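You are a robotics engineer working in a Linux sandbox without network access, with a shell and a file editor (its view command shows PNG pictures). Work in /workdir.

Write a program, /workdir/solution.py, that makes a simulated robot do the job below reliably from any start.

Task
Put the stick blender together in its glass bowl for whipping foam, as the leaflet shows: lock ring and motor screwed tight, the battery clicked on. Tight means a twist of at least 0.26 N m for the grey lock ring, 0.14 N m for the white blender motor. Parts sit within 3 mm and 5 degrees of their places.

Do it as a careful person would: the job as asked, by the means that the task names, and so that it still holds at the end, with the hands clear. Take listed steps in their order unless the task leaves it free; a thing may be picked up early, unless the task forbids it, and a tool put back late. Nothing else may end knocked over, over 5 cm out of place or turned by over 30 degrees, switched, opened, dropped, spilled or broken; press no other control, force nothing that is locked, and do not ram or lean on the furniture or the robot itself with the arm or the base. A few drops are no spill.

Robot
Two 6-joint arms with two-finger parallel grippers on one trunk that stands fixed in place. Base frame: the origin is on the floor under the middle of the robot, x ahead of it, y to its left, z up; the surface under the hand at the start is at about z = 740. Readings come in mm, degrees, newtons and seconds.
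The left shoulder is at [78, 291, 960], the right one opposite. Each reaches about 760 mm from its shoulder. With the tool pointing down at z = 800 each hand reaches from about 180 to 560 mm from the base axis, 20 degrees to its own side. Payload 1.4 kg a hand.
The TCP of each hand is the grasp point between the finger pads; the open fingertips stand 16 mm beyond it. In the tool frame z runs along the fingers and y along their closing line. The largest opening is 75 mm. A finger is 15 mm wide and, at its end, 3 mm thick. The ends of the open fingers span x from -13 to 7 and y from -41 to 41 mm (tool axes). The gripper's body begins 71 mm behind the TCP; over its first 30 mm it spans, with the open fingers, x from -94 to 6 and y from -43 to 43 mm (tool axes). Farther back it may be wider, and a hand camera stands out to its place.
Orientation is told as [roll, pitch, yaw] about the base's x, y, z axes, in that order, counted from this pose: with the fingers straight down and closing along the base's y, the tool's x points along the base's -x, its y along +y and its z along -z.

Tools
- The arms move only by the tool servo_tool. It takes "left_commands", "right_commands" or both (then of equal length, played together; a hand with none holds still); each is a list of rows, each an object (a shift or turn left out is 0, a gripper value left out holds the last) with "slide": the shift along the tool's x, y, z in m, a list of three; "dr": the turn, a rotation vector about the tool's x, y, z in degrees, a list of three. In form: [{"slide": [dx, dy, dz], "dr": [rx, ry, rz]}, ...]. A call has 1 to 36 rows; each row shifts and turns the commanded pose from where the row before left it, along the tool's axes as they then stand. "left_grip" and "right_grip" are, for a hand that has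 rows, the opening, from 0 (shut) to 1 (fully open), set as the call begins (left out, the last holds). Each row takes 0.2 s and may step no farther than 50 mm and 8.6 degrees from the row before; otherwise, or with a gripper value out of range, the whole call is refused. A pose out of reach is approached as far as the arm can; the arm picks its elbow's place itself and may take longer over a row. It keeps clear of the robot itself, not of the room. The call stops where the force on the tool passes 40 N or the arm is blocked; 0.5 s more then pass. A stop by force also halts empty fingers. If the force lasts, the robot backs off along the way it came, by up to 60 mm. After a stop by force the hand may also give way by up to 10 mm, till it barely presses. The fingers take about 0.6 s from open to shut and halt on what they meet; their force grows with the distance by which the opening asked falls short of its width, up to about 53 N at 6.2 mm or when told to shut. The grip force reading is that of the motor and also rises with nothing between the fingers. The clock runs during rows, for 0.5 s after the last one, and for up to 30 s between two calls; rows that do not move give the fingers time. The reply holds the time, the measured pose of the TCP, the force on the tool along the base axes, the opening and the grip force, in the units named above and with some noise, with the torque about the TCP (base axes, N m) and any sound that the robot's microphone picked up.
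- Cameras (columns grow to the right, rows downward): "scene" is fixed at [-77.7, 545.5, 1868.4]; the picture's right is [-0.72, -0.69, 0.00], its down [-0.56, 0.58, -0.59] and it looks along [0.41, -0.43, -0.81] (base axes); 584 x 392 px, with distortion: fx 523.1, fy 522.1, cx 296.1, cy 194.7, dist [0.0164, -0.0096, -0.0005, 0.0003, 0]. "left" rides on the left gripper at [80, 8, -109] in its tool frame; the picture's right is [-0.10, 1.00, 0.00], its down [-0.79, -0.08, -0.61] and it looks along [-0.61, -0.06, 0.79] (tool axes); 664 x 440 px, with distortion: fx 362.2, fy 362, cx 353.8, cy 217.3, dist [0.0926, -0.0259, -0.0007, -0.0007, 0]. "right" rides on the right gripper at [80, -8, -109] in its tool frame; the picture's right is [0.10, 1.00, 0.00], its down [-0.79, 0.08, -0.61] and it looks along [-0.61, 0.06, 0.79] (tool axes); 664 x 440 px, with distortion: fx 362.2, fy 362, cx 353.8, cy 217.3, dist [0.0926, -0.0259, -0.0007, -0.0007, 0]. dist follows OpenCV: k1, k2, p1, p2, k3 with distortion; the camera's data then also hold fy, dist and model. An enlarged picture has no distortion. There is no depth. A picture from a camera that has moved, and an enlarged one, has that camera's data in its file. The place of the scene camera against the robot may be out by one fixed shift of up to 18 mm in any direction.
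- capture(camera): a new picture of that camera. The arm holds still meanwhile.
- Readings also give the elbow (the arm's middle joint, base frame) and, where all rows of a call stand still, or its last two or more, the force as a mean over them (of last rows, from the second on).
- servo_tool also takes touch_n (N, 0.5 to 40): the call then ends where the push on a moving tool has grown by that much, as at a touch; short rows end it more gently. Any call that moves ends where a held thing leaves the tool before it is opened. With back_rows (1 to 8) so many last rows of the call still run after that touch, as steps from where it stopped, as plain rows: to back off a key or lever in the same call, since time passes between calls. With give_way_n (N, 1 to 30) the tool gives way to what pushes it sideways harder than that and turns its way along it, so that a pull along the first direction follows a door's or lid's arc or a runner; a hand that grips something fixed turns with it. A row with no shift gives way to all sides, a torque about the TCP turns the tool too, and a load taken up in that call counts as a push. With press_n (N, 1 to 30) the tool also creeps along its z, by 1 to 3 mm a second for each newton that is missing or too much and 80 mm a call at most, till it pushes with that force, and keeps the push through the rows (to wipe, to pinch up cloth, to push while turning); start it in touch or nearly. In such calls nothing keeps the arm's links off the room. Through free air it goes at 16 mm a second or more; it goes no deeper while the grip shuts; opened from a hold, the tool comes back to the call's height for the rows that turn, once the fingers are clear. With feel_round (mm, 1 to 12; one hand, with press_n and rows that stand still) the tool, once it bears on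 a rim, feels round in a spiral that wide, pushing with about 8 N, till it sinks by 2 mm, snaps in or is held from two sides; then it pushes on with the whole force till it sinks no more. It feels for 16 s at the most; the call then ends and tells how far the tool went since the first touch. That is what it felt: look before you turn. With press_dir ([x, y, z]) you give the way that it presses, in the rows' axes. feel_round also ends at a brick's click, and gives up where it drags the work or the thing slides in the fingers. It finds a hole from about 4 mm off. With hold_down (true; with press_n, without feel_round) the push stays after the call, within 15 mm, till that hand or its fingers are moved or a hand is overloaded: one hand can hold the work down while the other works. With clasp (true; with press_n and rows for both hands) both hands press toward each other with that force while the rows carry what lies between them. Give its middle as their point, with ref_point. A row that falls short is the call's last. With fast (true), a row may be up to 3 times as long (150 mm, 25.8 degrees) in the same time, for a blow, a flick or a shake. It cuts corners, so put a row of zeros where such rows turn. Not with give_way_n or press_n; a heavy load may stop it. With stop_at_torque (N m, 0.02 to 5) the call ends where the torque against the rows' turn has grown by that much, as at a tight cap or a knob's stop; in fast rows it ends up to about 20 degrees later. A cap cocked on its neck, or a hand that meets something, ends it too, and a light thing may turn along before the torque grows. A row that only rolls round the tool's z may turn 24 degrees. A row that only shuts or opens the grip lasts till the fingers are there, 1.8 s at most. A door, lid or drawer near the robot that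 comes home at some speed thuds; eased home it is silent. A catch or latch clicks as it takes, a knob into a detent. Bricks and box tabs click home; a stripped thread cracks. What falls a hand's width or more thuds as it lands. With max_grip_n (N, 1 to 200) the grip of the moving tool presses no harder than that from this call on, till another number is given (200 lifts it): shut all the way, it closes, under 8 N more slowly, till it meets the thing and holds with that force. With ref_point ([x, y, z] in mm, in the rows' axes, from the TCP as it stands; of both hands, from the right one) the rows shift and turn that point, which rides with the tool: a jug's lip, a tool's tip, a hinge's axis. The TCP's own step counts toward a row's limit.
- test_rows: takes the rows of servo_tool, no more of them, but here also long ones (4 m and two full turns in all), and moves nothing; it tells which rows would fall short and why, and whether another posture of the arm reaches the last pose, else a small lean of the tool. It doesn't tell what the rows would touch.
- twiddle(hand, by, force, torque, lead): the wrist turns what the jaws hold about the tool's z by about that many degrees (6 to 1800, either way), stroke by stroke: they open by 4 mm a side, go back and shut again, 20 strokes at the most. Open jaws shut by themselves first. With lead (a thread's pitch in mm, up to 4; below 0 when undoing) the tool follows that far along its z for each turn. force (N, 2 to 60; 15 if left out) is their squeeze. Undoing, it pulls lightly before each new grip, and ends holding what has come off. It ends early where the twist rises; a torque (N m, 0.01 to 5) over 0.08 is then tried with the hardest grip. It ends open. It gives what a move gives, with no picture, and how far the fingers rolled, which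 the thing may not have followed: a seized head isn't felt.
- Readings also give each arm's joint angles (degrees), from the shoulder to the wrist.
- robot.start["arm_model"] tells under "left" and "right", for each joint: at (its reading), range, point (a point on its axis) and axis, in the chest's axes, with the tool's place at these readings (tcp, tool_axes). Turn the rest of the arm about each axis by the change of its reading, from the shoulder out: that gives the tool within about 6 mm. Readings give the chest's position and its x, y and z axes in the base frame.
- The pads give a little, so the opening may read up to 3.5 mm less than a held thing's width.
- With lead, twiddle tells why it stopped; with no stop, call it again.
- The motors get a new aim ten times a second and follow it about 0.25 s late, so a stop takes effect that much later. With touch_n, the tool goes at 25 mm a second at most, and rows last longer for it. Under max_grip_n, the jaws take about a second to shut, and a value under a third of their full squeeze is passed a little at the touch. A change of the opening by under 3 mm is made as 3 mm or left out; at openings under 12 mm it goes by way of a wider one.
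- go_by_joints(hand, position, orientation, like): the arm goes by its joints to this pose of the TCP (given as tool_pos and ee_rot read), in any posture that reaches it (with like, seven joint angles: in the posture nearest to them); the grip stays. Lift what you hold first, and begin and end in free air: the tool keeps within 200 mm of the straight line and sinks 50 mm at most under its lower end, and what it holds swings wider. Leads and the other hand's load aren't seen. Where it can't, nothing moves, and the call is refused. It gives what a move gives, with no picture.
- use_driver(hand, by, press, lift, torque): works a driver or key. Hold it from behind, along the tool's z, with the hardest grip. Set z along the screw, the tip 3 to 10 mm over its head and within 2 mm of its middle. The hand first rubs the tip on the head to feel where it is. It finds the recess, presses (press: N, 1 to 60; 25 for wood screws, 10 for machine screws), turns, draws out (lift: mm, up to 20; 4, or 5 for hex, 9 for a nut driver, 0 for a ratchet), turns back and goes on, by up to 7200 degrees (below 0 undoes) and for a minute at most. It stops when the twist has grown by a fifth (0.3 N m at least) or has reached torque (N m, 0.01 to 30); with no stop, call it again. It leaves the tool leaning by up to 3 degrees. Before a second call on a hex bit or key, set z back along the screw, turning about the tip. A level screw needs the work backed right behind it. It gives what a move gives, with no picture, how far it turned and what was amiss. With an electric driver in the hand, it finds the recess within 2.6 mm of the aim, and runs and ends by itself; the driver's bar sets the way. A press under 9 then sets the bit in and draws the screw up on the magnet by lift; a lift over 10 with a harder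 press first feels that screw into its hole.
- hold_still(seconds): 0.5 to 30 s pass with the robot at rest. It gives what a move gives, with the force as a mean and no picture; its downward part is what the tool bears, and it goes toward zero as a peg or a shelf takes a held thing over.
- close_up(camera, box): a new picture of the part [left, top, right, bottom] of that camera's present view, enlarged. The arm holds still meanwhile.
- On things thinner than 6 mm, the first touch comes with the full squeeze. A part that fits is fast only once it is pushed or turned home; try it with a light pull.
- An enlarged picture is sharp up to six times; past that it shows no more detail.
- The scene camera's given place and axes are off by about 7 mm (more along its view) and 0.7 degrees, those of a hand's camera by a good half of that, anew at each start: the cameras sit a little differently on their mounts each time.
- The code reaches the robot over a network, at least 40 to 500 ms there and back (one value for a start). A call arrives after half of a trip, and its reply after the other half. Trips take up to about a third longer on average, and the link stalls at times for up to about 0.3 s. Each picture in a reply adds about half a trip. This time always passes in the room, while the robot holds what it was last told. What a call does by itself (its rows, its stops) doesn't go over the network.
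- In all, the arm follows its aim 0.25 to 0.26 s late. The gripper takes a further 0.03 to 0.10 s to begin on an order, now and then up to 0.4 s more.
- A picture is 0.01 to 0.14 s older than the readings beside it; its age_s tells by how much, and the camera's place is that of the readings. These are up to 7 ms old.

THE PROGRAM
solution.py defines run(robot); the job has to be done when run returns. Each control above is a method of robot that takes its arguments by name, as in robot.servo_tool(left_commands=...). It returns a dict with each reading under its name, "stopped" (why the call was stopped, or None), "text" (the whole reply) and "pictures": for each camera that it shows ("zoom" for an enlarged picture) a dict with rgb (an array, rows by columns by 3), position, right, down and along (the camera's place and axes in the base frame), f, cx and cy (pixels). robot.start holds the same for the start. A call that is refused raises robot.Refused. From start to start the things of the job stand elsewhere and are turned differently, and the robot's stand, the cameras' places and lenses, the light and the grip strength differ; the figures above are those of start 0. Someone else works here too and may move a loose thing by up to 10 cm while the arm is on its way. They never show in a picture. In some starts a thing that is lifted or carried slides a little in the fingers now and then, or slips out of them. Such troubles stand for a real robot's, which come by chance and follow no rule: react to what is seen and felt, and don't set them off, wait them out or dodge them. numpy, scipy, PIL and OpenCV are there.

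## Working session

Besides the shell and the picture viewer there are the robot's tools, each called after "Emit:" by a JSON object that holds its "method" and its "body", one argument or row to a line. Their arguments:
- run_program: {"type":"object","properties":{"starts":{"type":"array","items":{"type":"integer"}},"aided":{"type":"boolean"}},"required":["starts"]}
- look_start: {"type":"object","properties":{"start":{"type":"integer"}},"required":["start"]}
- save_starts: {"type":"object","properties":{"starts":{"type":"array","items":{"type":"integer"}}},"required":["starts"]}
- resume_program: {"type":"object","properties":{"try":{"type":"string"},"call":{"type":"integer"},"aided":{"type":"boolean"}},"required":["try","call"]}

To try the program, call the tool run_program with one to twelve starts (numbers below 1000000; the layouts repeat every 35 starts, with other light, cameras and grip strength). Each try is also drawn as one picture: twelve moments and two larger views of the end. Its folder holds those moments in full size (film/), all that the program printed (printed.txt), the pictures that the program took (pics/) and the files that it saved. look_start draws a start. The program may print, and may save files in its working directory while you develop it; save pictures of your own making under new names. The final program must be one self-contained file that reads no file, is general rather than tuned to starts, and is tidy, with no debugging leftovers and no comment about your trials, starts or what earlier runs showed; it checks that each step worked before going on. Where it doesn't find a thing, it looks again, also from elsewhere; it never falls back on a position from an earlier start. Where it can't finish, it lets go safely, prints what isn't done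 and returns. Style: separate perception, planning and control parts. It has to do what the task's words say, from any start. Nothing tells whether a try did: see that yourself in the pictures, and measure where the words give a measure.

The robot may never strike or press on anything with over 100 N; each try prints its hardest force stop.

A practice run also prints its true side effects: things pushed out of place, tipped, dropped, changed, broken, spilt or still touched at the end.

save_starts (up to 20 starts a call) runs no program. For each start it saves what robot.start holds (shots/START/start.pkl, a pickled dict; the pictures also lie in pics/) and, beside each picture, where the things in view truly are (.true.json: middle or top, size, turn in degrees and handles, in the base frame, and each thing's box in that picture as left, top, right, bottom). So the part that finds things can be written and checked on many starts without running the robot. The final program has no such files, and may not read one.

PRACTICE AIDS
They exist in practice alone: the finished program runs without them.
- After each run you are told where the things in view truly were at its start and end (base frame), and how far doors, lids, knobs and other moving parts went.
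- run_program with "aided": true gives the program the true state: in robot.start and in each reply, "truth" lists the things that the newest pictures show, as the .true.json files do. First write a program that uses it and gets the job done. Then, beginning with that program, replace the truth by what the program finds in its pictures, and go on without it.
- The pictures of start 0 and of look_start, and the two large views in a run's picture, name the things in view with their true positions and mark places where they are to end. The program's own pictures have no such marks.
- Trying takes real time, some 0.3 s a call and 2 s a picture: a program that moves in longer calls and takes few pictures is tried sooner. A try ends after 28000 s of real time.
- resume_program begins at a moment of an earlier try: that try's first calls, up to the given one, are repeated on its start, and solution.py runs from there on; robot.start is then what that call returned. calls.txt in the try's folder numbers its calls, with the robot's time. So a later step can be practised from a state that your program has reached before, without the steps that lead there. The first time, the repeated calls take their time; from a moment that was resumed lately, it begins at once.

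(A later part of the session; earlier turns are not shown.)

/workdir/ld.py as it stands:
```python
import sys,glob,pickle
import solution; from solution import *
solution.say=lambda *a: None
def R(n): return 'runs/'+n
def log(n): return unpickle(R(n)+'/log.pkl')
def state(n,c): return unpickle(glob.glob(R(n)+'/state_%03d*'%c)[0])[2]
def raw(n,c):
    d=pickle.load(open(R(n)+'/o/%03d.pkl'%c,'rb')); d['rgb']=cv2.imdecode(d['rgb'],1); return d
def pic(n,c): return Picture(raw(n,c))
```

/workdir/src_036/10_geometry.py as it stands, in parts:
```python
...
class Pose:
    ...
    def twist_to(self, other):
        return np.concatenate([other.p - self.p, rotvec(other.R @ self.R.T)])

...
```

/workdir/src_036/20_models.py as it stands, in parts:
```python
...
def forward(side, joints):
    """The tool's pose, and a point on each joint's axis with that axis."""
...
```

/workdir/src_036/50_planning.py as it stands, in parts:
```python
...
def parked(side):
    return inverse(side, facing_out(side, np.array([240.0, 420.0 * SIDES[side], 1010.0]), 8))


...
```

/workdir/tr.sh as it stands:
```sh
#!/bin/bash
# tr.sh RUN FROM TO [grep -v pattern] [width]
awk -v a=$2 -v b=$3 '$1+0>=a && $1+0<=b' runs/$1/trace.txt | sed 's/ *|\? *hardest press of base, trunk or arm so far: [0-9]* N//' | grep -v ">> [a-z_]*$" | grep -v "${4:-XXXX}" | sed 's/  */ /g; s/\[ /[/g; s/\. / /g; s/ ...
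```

```bash
cd /workdir && cat > st4.py <<'E'
from ld import *
np.set_printoptions(precision=2)
for run,side,cuts in (('037_start114','left',(0,46,96,151,205,240,420)),('035_start101','left',(0,45,94,150,300,620)),('035_start101','right',(0,45,94,150,300,620)),('035_start102','left',(0,45,94,150,300,620))):
    L=[e for e in log(run) if 'q' in e and e['side']==side and not e['held'] and abs(e['wrench']).max()<0.1 and abs(e['q']-e['cmd']).max()>1e-6]
    for a,b in zip(cuts,cuts[1:]):
        m=[e for e in L if a<=e['call']<b]; pk=[e for e in m if abs(e['q']-parked(side)).max()<5]
        if m: print(run[-3:],side[0],a,len(m),np.mean([e['q']-e['cmd'] for e in m],0),'park',np.mean([forward(side,e['cmd'])[0].twist_to(forward(side,e['q'])[0]) for e in pk],0).round(1) if pk else '',np.mean([e['F'] for e in m],0).round())
E
python3 st4.py; ./tr.sh 037_start114 195 240 'see\|REVIEW' 110 | head -36
```

```text
114 l 0 15 [-0.02 -0.05  0.1   0.11 -0.05 -0.04] park [-1.3 -0.8  0.1 -0.2  0.5  0.4] [-0.  0.  0.]
114 l 46 18 [-0.03 -0.04 -0.02  0.14 -0.06 -0.13] park [ 0.8 -0.8 -0.4 -0.  -0.1  0.1] [-1.  0. -0.]
114 l 96 23 [-0.05 -0.15  0.07  0.   -0.13 -0.02] park [ 0.7 -0.5 -0.2 -0.1 -0.   0.2] [-2.  1.  1.]
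114 l 151 19 [-0.01 -0.18  0.24 -0.04 -0.09 -0.17] park [ 0.7 -0.1 -0.4 -0.1 -0.1  0.1] [-0.  0.  0.]
114 l 205 9 [ 0.02 -0.03  0.16 -0.02  0.11  0.2 ] park  [0. 0. 0.]
114 l 240 23 [-0.   -0.11  0.06  0.18  0.03  0.01] park [ 1.2 -1.  -0.5 -0.2 -0.2  0.1] [-0.  0.  1.]
101 l 0 11 [-0.07 -0.05  0.1   0.05  0.09 -0.33] park [-1.3 -1.7  0.1 -0.1  0.5  0.6] [-0.  0. -0.]
101 l 45 9 [-0.06  0.24 -0.51  0.43 -0.41 -0.33] park [ 0.4 -3.6 -0.6 -0.7 -0.1  0.1] [ 1. -0. -0.]
101 l 94 10 [-0.14  0.46 -0.79  0.43 -0.55 -1.08] park [-0.7 -6.9 -0.9 -1.3  0.3  0.6] [-0.  0. -0.]
101 l 150 14 [-0.09  0.4  -1.16  0.39 -0.24 -1.35] park [ 2.  -4.4 -1.2 -1.  -0.4  0.7] [-0.  0.  0.]
101 l 300 22 [-0.23  0.48 -0.99  0.56 -0.14 -1.07] park [ 1.2 -5.2 -1.1 -0.9 -0.5  0.8] [-1. -0.  0.]
101 r 0 15 [ 0.01 -0.06  0.09  0.13 -0.11 -0.06] park [-2.   0.3 -0.3  0.   0.6  0.2] [-1. -0.  0.]
101 r 45 19 [ 0.01 -0.09  0.08  0.23 -0.06  0.16] park [ 0.5  1.3 -0.6  0.5  0.  -0.1] [-2. -1.  0.]
101 r 94 18 [-0.01 -0.05  0.06  0.08 -0.06 -0.1 ] park [ 0.5  0.4 -0.4  0.1 -0.1 -0.1] [-0. -0. -0.]
101 r 150 27 [ 0.03  0.03 -0.01  0.28  0.11  0.02] park [ 2.8  1.4  0.3  0.2 -0.3  0.2] [ 0.  0. -0.]
101 r 300 92 [ 0.04 -0.05  0.06  0.08 -0.02  0.04] park [ 0.7  1.7 -0.6  0.4 -0.1 -0.1] [-0. -0. -0.]
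102 l 0 11 [-0.06 -0.    0.02  0.09  0.05 -0.04] park [-1.7 -0.9  0.  -0.2  0.6 -0.1] [-0. -0. -0.]
102 l 45 7 [-0.12  0.01 -0.13  0.16  0.29 -0.02] park [ 4.1  0.1  0.2 -0.1 -0.5 -0.7] [-0. -0.  0.]
102 l 94 4 [ 0.02 -0.05 -0.04  0.18 -0.06 -0.42] park [ 1.7  0.3 -0.   0.2 -0.5  0.2] [ 0. -0. -0.]
102 l 150 8 [-0.04  0.03 -0.2   0.28 -0.11 -0.14] park [ 2.   1.4  0.   0.7 -0.2 -0.6] [-0.  0.  1.]
102 l 300 12 [-0.1  -0.07 -0.    0.11  0.15 -0.02] park [ 1.1  0.8 -0.3  0.5 -0.2  0. ] [-0. -0. -0.]
195 l take.travel 40 [564 68 815] miss [-1.2 -1.7 -2.7 -0.1 0.2 0.2] F [-1 0 0] Mz 0.02 w 75.0
197 l take.move 4 [569 72 797] miss [-0.1 -0.4 -0.9 -0.2 0.1 0.4] F [0 0 0] Mz 0.01 w 38.0
199 l reach.move 1 [569 73 789] miss [-0.9 -0.1 -1 0 0.3 0.2] F [-5 2 1] Mz 0.05 w 38.0
200 l reach.move 3 [572 74 774] miss [0.2 0.4 0.5 0.1 0.1 0.1] F [-2 1 1] Mz 0.01 w 38.0
201 l take.grip 1 [573 74 773] miss [0.7 0.5 -0.7 0 -0.4 -0.1] F [2 -2 4] Mz 0.07 w 15.6
202 l lift.move 3 [573 74 791] miss [0.9 0.3 4.6 0.1 -0.4 -0.3] F [6 -2 -7] Mz 0.00 w 15.6
203 l lift.move 5 [567 71 821] miss [1.8 -0.6 3.1 0 -0.6 -0.4] F [-1 1 -8] Mz -0.03 w 15.6
205 l carry_over.travel 32 [321 5 804] miss [6.7 -3.9 4.6 -0.7 -1.7 -0.4] F [-1 0 -4] Mz 0.05 w 15.6
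207 l reach.move 5 [316 8 775] miss [1.3 -1.1 2.2 -0.2 -0.3 -0.3] F [0 0 -5] Mz 0.01 w 15.6
208 l settle.peck 4 [314 9 772] miss [-0.1 0.1 -0.7 0.1 0.2 -0.4] F [-1 1 -4] Mz 0.04 w 15.6
209 l set_down.move 3 [315 8 766] miss [0.3 -0.4 1.1 -0.2 0.1 -0.3] F [0 0 -3] Mz -0.01 w 15.6
210 l set_down.move 4 [313 8 764] miss [-1.5 -0.2 -0.8 0 0 -0.6] F [0 1 13] Mz 0.03 w 15.6
211 l release.relax 1 [314 8 765] miss [0.6 -0.6 -0.4 -0.2 -0.1 -0.1] F [1 1 -1] Mz 0.03 w 15.6
212 l release.grip 1 [313 8 765] miss [-0.2 0 -0.6 -0.1 -0.1 -0.1] F [1 -1 -1] Mz 0.00 w 30.6
213 l rise.move 8 [313 9 824] miss [-0.6 0.3 -1.6 -0.1 -0.1 -0.1] F [0 0 -2] Mz -0.03 w 30.6
214 STEP mount_bowl
214 plan bowl left 48 0 merit 18.6 [2 62 51 63 -12 -18] to [274.5 -30.5 746.9] 2.1s
215 l take.travel 34 [539 275 856] miss [0.3 -0.6 0.6 -0.1 0 0.3] F [-2 0 1] Mz -0.05 w 75.0
217 l take.move 4 [531 271 834] miss [-0.4 0.3 -0.7 -0.1 -0.1 -0] F [1 1 -1] Mz -0.03 w 32.3
219 l reach.move 1 [529 270 826] miss [-2 -0.3 -0.9 -0.3 0.4 0.3] F [5 0 -0] Mz 0.02 w 32.3
220 l settle.peck 4 [533 271 828] miss [1.3 0.1 0.9 -0.2 0 0.4] F [1 0 1] Mz 0.01 w 32.3
221 l reach.move 3 [533 268 812] miss [0.8 -0.9 0.9 -0.2 -0.1 0.1] F [-2 0 1] Mz -0.04 w 32.3
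222 l take.grip 1 [533 267 812] miss [1.3 -2.1 0.8 -0.9 -0.2 0.3] F [-1 0 3] Mz 0.00 w 5.9
223 l lift.move 3 [533 267 824] miss [1.4 -1.8 1.1 -0.6 -0.1 0.3] F [1 0 -5] Mz 0.04 w 5.8
224 l lift.move 5 [531 271 857] miss [0.7 -1.6 1.9 -0.7 0 0.6] F [5 0 -4] Mz 0.02 w 5.8
226 l carry_over.travel 25 [326 29 839] miss [5.9 -4 1.6 -1.1 -1.8 -0.7] F [0 0 -2] Mz 0.04 w 5.8
227 r watch.travel 28 [226 -98 902] miss [5.2 8 8.3 1.3 -0.1 -1.2] F [1 0 0] Mz 0.01 w 74.4
230 l _pass_gate.move 4 [322 33 825] miss [1.1 -1.7 2 -0.4 -0.4 -0.1] F [0 0 -3] Mz 0.03 w 5.9
233 l settle.peck 4 [321 35 823] miss [-0.1 -0.7 0.5 -0.4 0.2 -0.3] F [0 0 -2] Mz -0.01 w 5.9
234 l _pass_gate.peck 9 [321 34 816] miss [0.3 -1 0.7 -0.4 0.2 -0.3] F [0 0 -2] Mz 0.02 w 5.9
235 GATE bowl 7.5 calls 6 [1.1 5.4 0.8]
236 l mount.move 4 [322 36 809] miss [1 1 -2.7 -0.1 0.1 -0.2] F [0 1 4] Mz 0.03 w 5.8
237 l release.grip 1 [322 35 810] miss [0.7 0.5 -2 -0.3 0.1 -0.1] F [0 0 0] Mz 0.02 w 18.8
238 l rise.move 8 [320 37 870] miss [-0.9 1.6 -2.1 0.1 0.2 -0.3] F [1 0 -1] Mz 0.00 w 18.8
240 SEATED bowl True [0.1 -0.6 0.6] true [0 1 37] 0
240 STEP mount_foot
```

```bash
cd /workdir && cp final_a.py solution.py && wc -l src/* && cat mk.sh
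```

```text
   134 src/10_geometry.py
   408 src/20_models.py
   344 src/30_vision.py
   481 src/40_world.py
   453 src/50_planning.py
   242 src/60_control.py
   511 src/70_task.py
   154 src/dev.py
  2727 total
#!/bin/bash
# mk.sh final | mk.sh dev [UNTIL] [RESUME state file] [experiment file]
cat src/[1-7]*.py > solution.py
if [ "$1" != final ]; then cat src/dev.py >> solution.py; echo "UNTIL, RESUME = '$2', '${3:+/workdir/$3}'" >> solution.py; [ -n "$4" ] && cat $4 >> solution.py; fi
python3 -c "import solution"
```

```bash
cd /workdir && cat src/60_control.py
```

```text
# ======================================================================================
# Control: the hands
# ======================================================================================

class Hand:
    """Moves one arm and takes its pictures, keeping the world's estimate up to date.

    Poses are true poses of the tool. The command runs ahead of the wanted posture by what the
    joints' friction holds back (lead), what loads bend them (give) and what was left over (trim).
    """

    FRICTION = np.array([0.03, 0.28, 0.1, 0.5, 0.55, 0.55])
    STIFFNESS = np.array([170.0, 170.0, 170.0, 10.0, 10.0, 10.0]) * RAD

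    def __init__(self, robot, world, side):
        self.robot, self.world, self.side = robot, world, side
        self.reply, self.grasp = robot.start, None
        self._lose_command()

    # ---- readings

    @property
    def tool(self):
        return self.world.tool(self.side)

    @property
    def aim(self):
        """The pose that the tool was last meant to take."""
        return self.world.tool(self.side, forward(self.side, self.wanted)[0]).nudged(self._play)

    @property
    def _play(self):
        return self.world.filter[self.side, "play"]

    @property
    def joints(self):
        return inverse(self.side, self.world.reading[self.side])

    @property
    def opening(self):
        return self.world.opening[self.side]

    @property
    def load(self):
        return self.world.held_by(self.side)

    @property
    def push(self):
        """The force with which the tool bears down."""
        return self.reply.get(f"{self.side}_mean force", self.reply[f"{self.side}_ft_force"])[2]

    @property
    def is_held_up(self):
        """Whether something bears the tool short of its aim."""
        return self.push > 13 and self.tool.p[2] > self.aim.p[2] - 0.5

    @property
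    def twist(self):
        """The torque with which the tool turns clockwise, as seen from above."""
        return self.reply[f"{self.side}_moment"][2]

    # ---- commands

    def _call(self, tool, **arguments):
        """Calls one of the robot's tools; tells whether it ran to its end without a hitch."""
        hitches = ["out of reach"] + ["leant on"] * ("leant on" not in self.reply["text"])
        try:
            self.reply = getattr(self.robot, tool)(**arguments)
        except self.robot.Refused:
            return False
        self.world.note_reply(self.reply)
        return not self.reply["stopped"] and not any(hitch in self.reply["text"] for hitch in hitches)

    def _lose_command(self):
        """After a stop the commanded pose is only known to lie near the reading."""
        self.command, self.wanted, self.exact = self.world.reading[self.side], self.joints, False
        self.lead, self.trim, self.wrench = np.zeros((3, 6))

    def _restate_command(self):
        turn = Rotation.from_matrix(self.command.R @ POINTING_DOWN.T).as_euler("xyz", degrees=True)
        self.exact = self._call("go_by_joints", hand=self.side, position=self.command.p.tolist(),
                                orientation=turn.tolist(),
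                                like=list(self.reply[f"{self.side}_joint angles"]))

    def _send(self, commands, grip=None, **options):
        """Sends commanded poses as rows; a stop or a lost load is a setback."""
        if not self.exact:
            self._restate_command()
        if grip is not None:
            options[f"{self.side}_grip"] = float(np.clip(grip / FULL_OPENING, 0, 1))
        for first in range(0, len(commands), 36):
            rows = []
            for command in commands[first:first + 36]:
                step = self.command.inv() @ command
                slide, turn = step.p.round(1), rotvec(step.R).round(1)
                self.command = self.command @ Pose(slide, rot(turn))
                rows.append({"slide": (slide / 1000).tolist(), "dr": turn.tolist()})
            finished = self._call("servo_tool", **{f"{self.side}_commands": rows}, **options)
            if not finished:
                self._lose_command()
            self._check_load()
            if not finished:
                raise Setback(f"the {self.side} hand was stopped")

    def _check_load(self):
        name = self.load
        if name and self.opening < 0.4 * self.grasp.hold.width:
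            self.world.forget(name)
            raise Setback(f"the {name} slipped out of the hand")

    def _give(self, joints, wrench):
        motion = jacobian(self.side, joints)
        return (motion[:3].T @ wrench[:3] / (1000 * RAD) + motion[3:].T @ wrench[3:]) / self.STIFFNESS

    def _bearing(self):
        """The force and moment with which the hand bears what it holds."""
        if not self.load:
            return np.zeros(6)
        force, arm = UP * SHAPES[self.load].weight, self.world.middle(self.load) - self.tool.p
        return np.concatenate([force, np.cross(arm, force) / 1000])

    def _follow(self, postures, push=None, rest=0, **options):
        """Goes through postures; with push, it bears down that hard instead of bearing its load."""
        goal = self._bearing() if push is None else np.concatenate([-UP * push, np.zeros(3)])
        commands = [self.command]
        for joints, wrench in zip(postures, np.linspace(self.wrench, goal, len(postures) + 1)[1:]):
            self.lead = np.clip(self.lead + 1.5 * (joints - self.wanted), -self.FRICTION, self.FRICTION)
            self.wanted = joints
            aim = joints + self.lead + self.trim + self._give(joints, wrench)
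            aim = np.clip(aim, *(JOINT_RANGE + [1, -1]).T)
            commands += commands[-1].line_to(forward(self.side, aim)[0], 48, 8.4)
        self.wrench = goal
        self._send(commands[1:] + commands[-1:] * rest, **options)

    # ---- moves

    def _posture(self, tool):
        """The posture for a true pose near the present one."""
        return inverse(self.side, self.world.reading_for(self.side, tool.nudged(-self._play)))

    def travel(self, goal, grip=None):
        """Goes to a pose, or a posture, round whatever is in the way."""
        room = Surroundings(self.world, self.side)
        joints = room.posture(goal) if isinstance(goal, Pose) else goal
        route = room.route(joints, max(self.opening, grip or 0))
        self.trim[:] = 0
        self._follow(route, rest=1, grip=grip)

    @property
    def is_parked(self):
        return abs(self.joints - parked(self.side)).max() < 4

    def park(self):
        if not self.is_parked:
            self.travel(parked(self.side))

    def move(self, tool, step=10.0, **options):
        """Goes straight to a pose."""
        self._follow([self._posture(pose) for pose in self.aim.line_to(tool, step, 7.0)], **options)

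    def rise(self, height):
        """Goes straight up by that much, or as far as the arm reaches."""
        room = Surroundings(self.world, self.side)
        for top in (self.aim.shifted(UP * rise) for rise in np.arange(height, 0, -5)):
            if room.margin(top) > 2 and room.hand_gap(top, self.opening) > -3:
                self.move(top, 8.0)
                return

    def settle(self, tool, within, tries=4):
        """Comes down on a pose again and again, trimming the command by what it misses."""
        for _ in range(tries):
            miss = self.tool.twist_to(self.aim)
            motion, change = jacobian(self.side, self.joints), self.wanted - self.joints
            change[3:] *= abs(change[3:]) > 0.7
            change[:3] = np.linalg.solve(motion[:3, :3], miss[:3] - motion[:3, 3:] @ change[3:])
            gain = np.interp(norm(miss[:3]), [0.5, 3], [0.4, 0.85])
            self.trim += gain * change / max(1, abs(change).max() / 3)
            self.trim /= max(1, norm(motion[:3] @ self.trim) / 16)
            miss = self.tool.twist_to(tool)
            if norm(miss[:3] * [1, 1, 0.5]) < within and norm(miss[3:]) < 1.5 or self.is_held_up:
                return
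            self.peck(tool)

    def peck(self, tool, depth=0.0, **options):
        """Rises a little over a pose and comes down on it, or that far beyond."""
        heights = [4.0, *np.linspace(4.0, -depth, int((4 + depth) / 2.5) + 2)]
        self._follow([self._posture(tool.shifted(UP * height)) for height in heights], **options)

    def reach(self, tool, within, step=10.0, **options):
        self.move(tool, step, **options)
        self.settle(tool, within)

    def press(self, force):
        """Bears down on what the tool touches until the reading shows that force."""
        for _ in range(5):
            lack = force - self.push
            if abs(lack) < 2.5:
                return
            push = np.clip(0.45 * lack - self.wrench[2], 0, force)
            self._follow([self.wanted] * 2, push=push, rest=2)

    def turn(self, angle, step):
        """Turns clockwise about the vertical through the tool, bearing down as before."""
        aim, angles = self.aim, np.linspace(0, angle, int(abs(angle) / step) + 2)[1:]
        self._follow([self._posture(aim.turned(rot(-UP * a), aim.p)) for a in angles],
                     push=-self.wrench[2], rest=2)

    def relax(self):
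        """Stops pushing and bearing, and stays where it is once the arm has sprung back."""
        spring = 0.5 + 0.12 * max(self.push, 0)
        self.wanted, self.lead = self.joints, np.zeros(6)
        self._follow([self._posture(self.tool.shifted(UP * spring))], push=0.0)

    def grip(self, opening):
        self._send([self.command], grip=opening)

    # ---- the camera

    def picture(self, box=None):
        if box is None:
            reply = self.robot.capture(camera=self.side)
        else:
            reply = self.robot.close_up(camera=self.side, box=[float(edge) for edge in box])
        picture = Picture(reply["pictures"][self.side if box is None else "zoom"])
        self.world.place_camera(self.side, picture)
        return picture

    def picture_of(self, points, margin):
        """An enlarged picture of the part of the view that shows those points."""
        lens = self.world.lens[self.side]
        self.world.place_camera(self.side, lens)
        pixels = np.clip(lens.project(points), 0, lens.size)
        low, high = pixels.min(axis=0), pixels.max(axis=0)
        border = 2 * margin / lens.mm_per_pixel(points.mean(axis=0))
        share = max(((high - low + border) / lens.size).max(), 0.3)
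        if share > 0.9:
            return self.picture()
        half = lens.size * share / 2
        middle = np.clip((low + high) / 2, half, lens.size - half)
        return self.picture([*(middle - half), *(middle + half)])
```

```bash
cd /workdir && cat src/70_task.py
```

```text
# ======================================================================================
# Control: looking, handling, and the job
# ======================================================================================

class Lookout:
    """Takes the hands' cameras to where they see the things."""

    TABLE_AREA = ((200, -550), (800, 550))
    WIDE_AREA = ((150, -650), (800, 650))
    SEARCH_ORDER = ("stand", "lid", "bowl", "bush", "battery", "ring", "motor", "foot", "coupling")

    def __init__(self, world, hands):
        self.world, self.hands = world, hands
        self.random = np.random.default_rng(0)
        self.surveyed, self.false_finds = False, Counter()

    def look(self, side, names, doubt, points=None, known=()):
        """Measures things in one picture; gives the set of those that were found.

        All but the first are in their places. The known ones have just been seen from elsewhere,
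        so they are only measured more closely.
        """
        world = self.world
        if points is None:
            points = np.vstack([world.pose(name) @ SHAPES[name].skin for name in names])
        picture = self.hands[side].picture_of(points, 6 + 1.5 * doubt**2)
        found = {name for name in names
                 if world.see(side, picture, name, 1 if name in known else doubt, name != names[0])}
        for name in found:
            del self.false_finds[name]
        return found

    def look_at_joint(self, sides, name, guide, doubt):
        """Measures a part together with one that it goes on; gives the set of those found.

        The glass bowl is left out under the lid, whose edges it bends into false ones.
        """
        size = max(SHAPES[name].radius, SHAPES[guide].radius if guide == "bowl" else 25)
        zone = self.world.pose(name).p + 0.75 * box_corners((-size, size), (-size, size), (-30, 30))
        names = [name] if guide == name or (name, guide) == ("lid", "bowl") else [name, guide]
        found = set()
        for side in sides:
            found |= self.look(side, names, doubt, None if name == "foot" else zone, found)
        if "stand" in found:
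            self.world.note_if_flat("stand")
        return found

    def watch(self, side, name, height, descent=0.0):
        """Goes to where the camera sees that height over a part's seat; tells whether it could."""
        size = 95 if name == "stand" or "bowl" in (name, JOINTS[name].base) else 65
        place = self.world.seat(name) if name in JOINTS else self.world.pose(name)
        poses = plan_viewpoints(self.world, side, place.along(height), size, descent)
        for pose in itertools.islice(poses, 5):
            with contextlib.suppress(NoWay):
                self.hands[side].travel(pose, grip=FULL_OPENING)
                return True
        return False

    def _calibrate(self):
        for side, hand in self.hands.items():
            for opening in (FULL_OPENING, 15):
                hand.grip(opening)
                self.world.see_fingers(side, hand.picture([160, 110, 550, 370]))

    def _overview(self, side, postures):
        hand, shots = self.hands[side], []
        for joints in postures:
            with contextlib.suppress(NoWay):
                hand.travel(joints, grip=0)
                picture = hand.picture()
                if self.surveyed:
                    self.world.see_board(side, picture)
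                shots.append((side, picture, self.world.reading[side]))
        hand.park()
        return shots

    def _overviews_of(self, place, count):
        target = np.array([*place[:2], TABLE_TOP])
        return [shot for side in SIDES for shot in self._overview(
            side, plan_overviews(self.world, side, target, self.random, count))]

    def _missing(self):
        return [name for name in self.SEARCH_ORDER if name not in self.world.things]

    def _survey(self):
        return [shot for side in SIDES for shot in self._overview(side, plan_survey(self.world, side))]

    def review(self, names):
        """Checks that loose things haven't rolled or been knocked away, and finds those that have."""
        world = self.world
        search = search_in(world, self._survey())
        for name in names:
            fit = search.verify(SHAPES[name], world.pose(name), 4.0, world.solids([name]))
            if fit and fit.score < 0.3:
                world.forget(name)
        self.find_missing()

    def find_missing(self):
        """Finds the things whose places aren't known: near where they were, then everywhere."""
        world, shots = self.world, []
        for name in filter(world.last_seen.__contains__, self._missing()):
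            place = world.last_seen[name][:2]
            shots += self._overviews_of(place, 3)
            least = 0.42 + 0.1 * self.false_finds[name]
            find_thing(world, search_in(world, shots), name, (place - 150, place + 150), least=least)
            self.false_finds[name] += 1
        if not self._missing():
            return
        if self.surveyed:
            for y in (-250, 0, 250):
                shots += self._overviews_of([self.random.uniform(250, 550), y], 1)
        else:
            self._calibrate()
        shots += self._survey()
        if not self.surveyed:
            world.find_board(shots)
        search = search_in(world, shots)
        for name in self._missing():
            area = self.WIDE_AREA if self.surveyed else self.TABLE_AREA
            find_thing(world, search, name, area, fallen=self.surveyed)
        if not self.surveyed:
            world.clutter, self.surveyed = find_clutter(world, search), True
        if self._missing():
            raise Setback(f"the {self._missing()[0]} is nowhere to be seen")


class Mover:
    """Picks things up, carries them and sets them down."""

    def __init__(self, world, hands, lookout):
        self.world, self.hands, self.lookout = world, hands, lookout

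    def make_way_for(self, side):
        """Parks the other hand; this one goes first if it is in the way."""
        try:
            self.hands[OTHER[side]].park()
        except NoWay:
            self.hands[side].park()
            self.hands[OTHER[side]].park()

    def _corrected(self, grasp, doubt):
        """The grasp, adjusted to a new look at its thing."""
        name = grasp.name
        if not self.lookout.look(grasp.side, [name], doubt):
            self.world.forget(name)
            raise Setback(f"the {name} is not where it was")
        self.world.note_if_flat(name)
        grasp = Surroundings(self.world, grasp.side).best_grasp(name, grasp.hold, near=grasp)
        if grasp is None:
            raise Setback(f"there is no room to grasp the {name}")
        return grasp

    def take(self, grasp):
        """Closes a hand on a thing, looking at it on the way; gives that hand."""
        world, name, hold, hand = self.world, grasp.name, grasp.hold, self.hands[grasp.side]
        world.failures[grasp.side, hold] += 1
        self.make_way_for(grasp.side)
        hand.travel(grasp.backed_off(45), grip=FULL_OPENING)
        planned, grasp = grasp, self._corrected(grasp, 4)
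        if norm(grasp.tool.p - planned.tool.p) > 10:
            hand.travel(grasp.backed_off(45))
            grasp = self._corrected(grasp, 3)
        hand.move(grasp.backed_off(24), rest=1, grip=hold.opening)
        grasp = self._corrected(grasp, 2)
        hand.reach(grasp.backed_off(16), 1.5)
        hand.reach(grasp.tool, 1.5, 6.0)
        held = hand.tool.inv() @ world.pose(name)
        if norm(hand.tool.p - grasp.tool.p) < 5:
            hand.grip(0)
        if abs(hand.opening + 1 - hold.width) > 4:
            hand.grip(hold.opening)
            hand.move(grasp.backed_off(45))
            world.forget(name)
            raise Setback(f"the fingers missed the {name}")
        centring = (hold.tool().inv().p - held.p) * [0, 1, 0]
        world.put(name, hand.tool @ held.shifted(centring), spread(2, 4), holder=grasp.side)
        world.failures[grasp.side, hold] -= 1
        hand.grasp = grasp
        return hand

    def lift(self, hand):
        hand.move(hand.aim.shifted(UP * 12), 6.0)
        hand.move(hand.grasp.backed_off(45), rest=1)
        self.lookout.look(hand.side, [hand.load], 3)

    def _placement(self, hand, goal):
        held, opening = self.world.things[hand.load].pose, hand.grasp.hold.width + 8
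        return Surroundings(self.world, hand.side).placement(held, goal, opening, 3)

    def carry_over(self, hand, goal):
        plan = self._placement(hand, goal)
        if plan is None:
            self.world.failures[hand.side, hand.grasp.hold] += 1
            raise Setback(f"the {hand.load} can't be set down as it is held")
        hand.travel(plan[1].shifted(UP * goal.rise))

    def release(self, hand):
        name = hand.load
        if hand.push > 8:
            hand.relax()
        self.world.put(name, self.world.pose(name), spread(1.5, 2))
        hand.grip(min(hand.grasp.hold.width + 14, FULL_OPENING))
        hand.rise(60)

    def set_down(self, hand, goal):
        """Carries a thing to a place on the table and leaves it there."""
        world, name = self.world, hand.load
        self.carry_over(hand, goal)
        self.lookout.look(hand.side, [name], 3)
        hand.reach(tool_for(world, name, goal.pose, 8), within=2, step=6.0)
        if hand.is_held_up:
            hand.rise(45)
            raise Setback(f"something lies where the {name} is to stand")
        hand.move(tool_for(world, name, goal.pose, 0), 3.0)
        hand.move(hand.aim, push=2, rest=3)
        self.release(hand)
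        if not self.lookout.look(hand.side, [name], 4):
            world.forget(name)
            raise Setback(f"the {name} did not stay where it was set down")
        world.note_if_flat(name)

    def shift(self, grasp):
        hand = self.take(grasp)
        self.lift(hand)
        self.set_down(hand, grasp.goal)

    def sweep(self, name):
        """Slides a thing that can't be grasped into the open; tells whether there was a way to."""
        plan = plan_sweep(self.world, name)
        if plan is None:
            return False
        side, (above, first, *rest) = plan
        hand = self.hands[side]
        self.make_way_for(side)
        hand.travel(above, grip=0)
        hand.settle(above, 1.5)
        hand.reach(first, 2, 6.0)
        self.world.forget(name)
        for pose in rest:
            hand.move(pose, 4.0)
        self.lookout.find_missing()
        return True

    def _put_away(self, hand, site):
        """Stands what a hand holds on a free place, or else returns it to where it was taken."""
        world, name = self.world, hand.load
        if world.is_threaded(name):
            hand.rise(JOINTS[name].gates[0].height + 15 - world.misfit(name)[1])
        for place in parking_places(world, name, site, SHAPES[name].radius):
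            if self._placement(hand, Goal(Pose(place))):
                self.set_down(hand, Goal(Pose(place)))
                return
        hand.travel(hand.grasp.backed_off(45))
        hand.move(hand.grasp.backed_off(3), 5.0)
        self.release(hand)

    def withdraw(self, site):
        """Empties and parks both hands."""
        for hand in sorted(self.hands.values(), key=lambda hand: bool(hand.load)):
            if hand.load:
                self._put_away(hand, site)
            elif not hand.is_parked:
                hand.relax()
                if 3 < hand.opening < FULL_OPENING - 5:
                    hand.grip(hand.opening + 12)
                with contextlib.suppress(Setback):
                    hand.rise(45)
            with contextlib.suppress(NoWay):
                hand.park()
        for hand in self.hands.values():
            hand.park()


class Job:
    """Takes the leaflet's steps in turn, checking each one and trying again where it failed."""

    TRIES = 7
    PECKS = 10
    SPARE_TWIST = 1.4

    def __init__(self, robot):
        self.world = World(robot.start)
        self.hands = {side: Hand(robot, self.world, side) for side in SIDES}
        self.lookout = Lookout(self.world, self.hands)
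        self.mover = Mover(self.world, self.hands, self.lookout)
        self.site, self.done, self.todo = None, [], [("place", "stand")]
        for name, joint in JOINTS.items():
            self.todo += [("mount", name), ("screw", name)] if joint.thread else [("mount", name)]

    # ---- making room

    def _loose_things(self):
        return [name for action, name in self.todo if action != "screw"]

    def _prepared_grasp(self, name, goal):
        """A grasp that takes a thing to a goal, once it or its neighbours have been moved for it."""
        for _ in range(6):
            grasp = (plan_grasp(self.world, name, [goal])
                     or plan_parking(self.world, name, self.site, goal)
                     or plan_unblocking(self.world, name, self.site, self._loose_things()))
            if grasp and grasp.goal is goal:
                return grasp
            if grasp:
                self.mover.shift(grasp)
            elif not self.mover.sweep(name):
                break
        self.world.forget(name)
        raise Setback(f"no hand can get at the {name}")

    def place(self, name):
        """Clears a site within reach of both hands and sets the stand on it."""
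        world = self.world
        self.site = choose_site(world)
        for _ in JOINTS:
            blockers = in_the_way(world, self.site)
            plans = itertools.chain((plan_parking(world, b, self.site) for b in blockers),
                                    (plan_unblocking(world, b, self.site, JOINTS) for b in blockers))
            grasp = next(filter(None, plans), None)
            if grasp is None:
                break
            self.mover.shift(grasp)
            if len(blockers) == 1:
                self.mover.withdraw(self.site)
                self.lookout.review(self._loose_things())
        if blockers:
            world.forget(blockers[0])
            raise Setback(f"the {blockers[0]} can't be moved out of the way")
        if norm(world.pose(name).p - self.site) > 10:
            self.mover.shift(self._prepared_grasp(name, Goal(Pose(self.site))))

    # ---- putting a part on

    def _pass_gate(self, hand, gate, watchers):
        """Lines the held part up over a narrow place and tries it until it is seen to go in."""
        world, name = self.world, hand.load
        depth = min(4.0, gate.height - JOINTS[name].stop)
        for peck in range(self.PECKS):
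            hand.move(tool_for(world, name, gate_axis(world, name, gate), 4), 4.0)
            if gate.play > 5:
                return
            self.lookout.look_at_joint(watchers, name, gate.guide, 3)
            probe = rot(UP * 137.5 * peck) @ [0.25 * max(peck - 2, 0), 0, 0]
            above = tool_for(world, name, gate_axis(world, name, gate).shifted(probe), 3)
            hand.settle(above, gate.play, 6)
            hand.peck(above, 3 + depth, rest=2)
            self.lookout.look_at_joint(watchers[:1], name, gate.guide, 2)
            aside, height, _ = world.misfit(name)
            if height < gate.height - 1.5 or depth < 3 and aside < 2 * gate.play + 0.3 * peck:
                return
        raise Setback(f"the {name} does not go on")

    def _press_home(self, hand, watchers):
        """Presses the held part on, harder and harder, until it snaps or is seen to be flush."""
        world, name, joint = self.world, hand.load, JOINTS[hand.load]
        for _ in range(4):
            for force in (12, 19, 26, 33):
                if not world.snapped:
                    with contextlib.suppress(Setback):
                        hand.press(force)
            if not hand.load:
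                break
            self.lookout.look_at_joint(watchers, name, joint.base, 3)
            if world.snapped or world.misfit(name)[1] < 2:
                print(f"The {name} has clicked on." if world.snapped else f"The {name} is flush.")
                return
            hand.relax()
            self._pass_gate(hand, joint.gates[-1], watchers)
        raise Setback(f"the {name} does not snap on")

    def mount(self, name):
        """Fetches a part and lowers it onto its seat, while the other hand's camera watches."""
        world, joint = self.world, JOINTS[name]
        if world.is_threaded(name) and self._inspect(name):
            return
        goal = Goal(world.seat(name).shifted(UP * joint.stop), joint.gates[0].height + 20 - joint.stop)
        hand = self.mover.take(self._prepared_grasp(name, goal))
        if not world.is_threaded(name):
            self.mover.lift(hand)
            self.mover.carry_over(hand, goal)
        height, world.snapped = world.misfit(name)[1], False
        gates = [gate for gate in joint.gates if gate.height < height + 1.5] or joint.gates[-1:]
        watchers = [OTHER[hand.side], hand.side]
        if not self.lookout.watch(watchers[0], name, np.mean([gate.height for gate in gates]),
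                                  height - joint.stop):
            del watchers[0]
        if len(self.lookout.look_at_joint(watchers, name, joint.gates[0].guide, 3)) < 2:
            if not world.is_threaded(name):
                raise Setback(f"the {name} is not seen over the {gates[0].guide}")
        for gate in gates:
            self._pass_gate(hand, gate, watchers)
        entry = gate_axis(world, name, gates[-1])
        hand.move(tool_for(world, name, entry, joint.stop - gates[-1].height), 2.0, push=2, rest=2)
        if joint.snaps:
            self._press_home(hand, watchers)
        self.mover.release(hand)
        world.note_dropped(name)
        self.lookout.look_at_joint(watchers, name, joint.witness, 3)
        if not world.confirm_seated(name):
            raise Setback(f"the {name} does not sit right")

    def _inspect(self, name):
        """Looks at a part of the whipper with each hand in turn; tells whether it sits right."""
        world, seen = self.world, False
        self.mover.withdraw(self.site)
        for side, hand in self.hands.items():
            if self.lookout.watch(side, name, world.misfit(name)[1] + 10 if name in JOINTS else 10):
                witness = JOINTS[name].witness if name in JOINTS else name
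                seen |= name in self.lookout.look_at_joint([side], name, witness, 3)
                hand.park()
        if not seen:
            world.forget(name)
            self.lookout.find_missing()
        return world.confirm_seated(name) if name in JOINTS else seen

    # ---- screwing a part tight

    def _stroke(self, hand, grasp, push):
        """Grips, bears down and turns as far as the wrist goes; yields the twist on the way."""
        hand.turn(RUN_UP, 3.0)
        idle = np.clip(hand.twist, 0, 0.2)
        hand.settle(grasp.tool, 1.5, 2)
        hand.grip(0)
        if abs(hand.opening + 1 - grasp.hold.width) > 4:
            raise Setback(f"the fingers missed the {grasp.name}")
        for _ in range(4):
            hand.press(push)
            hand.turn(STROKE / 4, 4.0)
            yield hand.twist - idle

    def screw(self, name):
        """Turns a part until it holds the twist twice running, and checks that it went down."""
        world, thread = self.world, JOINTS[name].thread
        grasp = plan_turning(world, name, thread.proud, SIDES)
        hand = self.hands[grasp.side]
        self.mover.make_way_for(grasp.side)
        hand.travel(wound_back(grasp.backed_off(40)), grip=FULL_OPENING)
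        self.lookout.look(hand.side, [name], 3)
        turned, firm = thread.turn * np.clip(0.9 - world.misfit(name)[1] / thread.proud, 0, 1), 0
        hand.move(wound_back(plan_turning(world, name, thread.proud + 3, [hand.side]).tool), 6.0)
        while True:
            left = max(1 - turned / thread.turn, 0)
            grasp = plan_turning(world, name, thread.proud * left, [hand.side])
            push = 12 if left > 0.25 else thread.push + (6 if turned > thread.turn + 300 else 0)
            for twist in self._stroke(hand, grasp, push):
                turned += STROKE / 4
                firm = firm + 1 if twist > self.SPARE_TWIST * thread.twist else 0
                if firm >= 2:
                    break
            hand.relax()
            hand.grip(FULL_OPENING)
            if firm >= 2 or turned > thread.turn + 700:
                break
            hand.turn(-STROKE - RUN_UP, 8.0)
        hand.rise(60)
        world.note_dropped(name, screwed=True)
        self._inspect(name)
        if firm < 2 or world.misfit(name)[1] > thread.proud / 2:
            raise Setback(f"the {name} does not come tight")
        print(f"The {name} is tight at {twist:.2f} N m.")

    # ---- the whole

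    def _recover(self):
        """Frees the hands, finds what is missing, and takes the last step back if it is undone."""
        world = self.world
        self.mover.withdraw(self.site)
        self.lookout.find_missing()
        if self.site is not None:
            self.lookout.review(list(itertools.filterfalse(world.is_threaded, self._loose_things())))
        if self.done and self.done[-1][0] != "screw" and not world.is_threaded(self.todo[0][1]):
            if not self._inspect(self.done[-1][1]):
                self.todo.insert(0, self.done.pop())

    def _take_step(self):
        action, name = self.todo[0]
        getattr(self, action)(name)
        self.done.append(self.todo.pop(0))

    def work(self):
        """Takes all steps; raises the last setback of one that fails too often."""
        tries, upset = Counter(), True
        while self.todo:
            try:
                if upset:
                    self._recover()
                self._take_step()
                upset = False
            except Setback as setback:
                tries[self.todo[0]] += 1
                upset = True
                if tries[self.todo[0]] >= self.TRIES:
                    raise
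                print(f"Trying again: {setback}.")

    def finish(self):
        """Leaves both hands empty and clear, and tells what isn't done."""
        for _ in range(3):
            with contextlib.suppress(Setback):
                self.mover.withdraw(self.site)
        if self.todo:
            print("Not done:", ", ".join(f"{action} the {name}" for action, name in self.todo))


def run(robot):
    job = Job(robot)
    try:
        job.work()
    except Setback as setback:
        print(f"Giving up: {setback}.")
    finally:
        job.finish()
```

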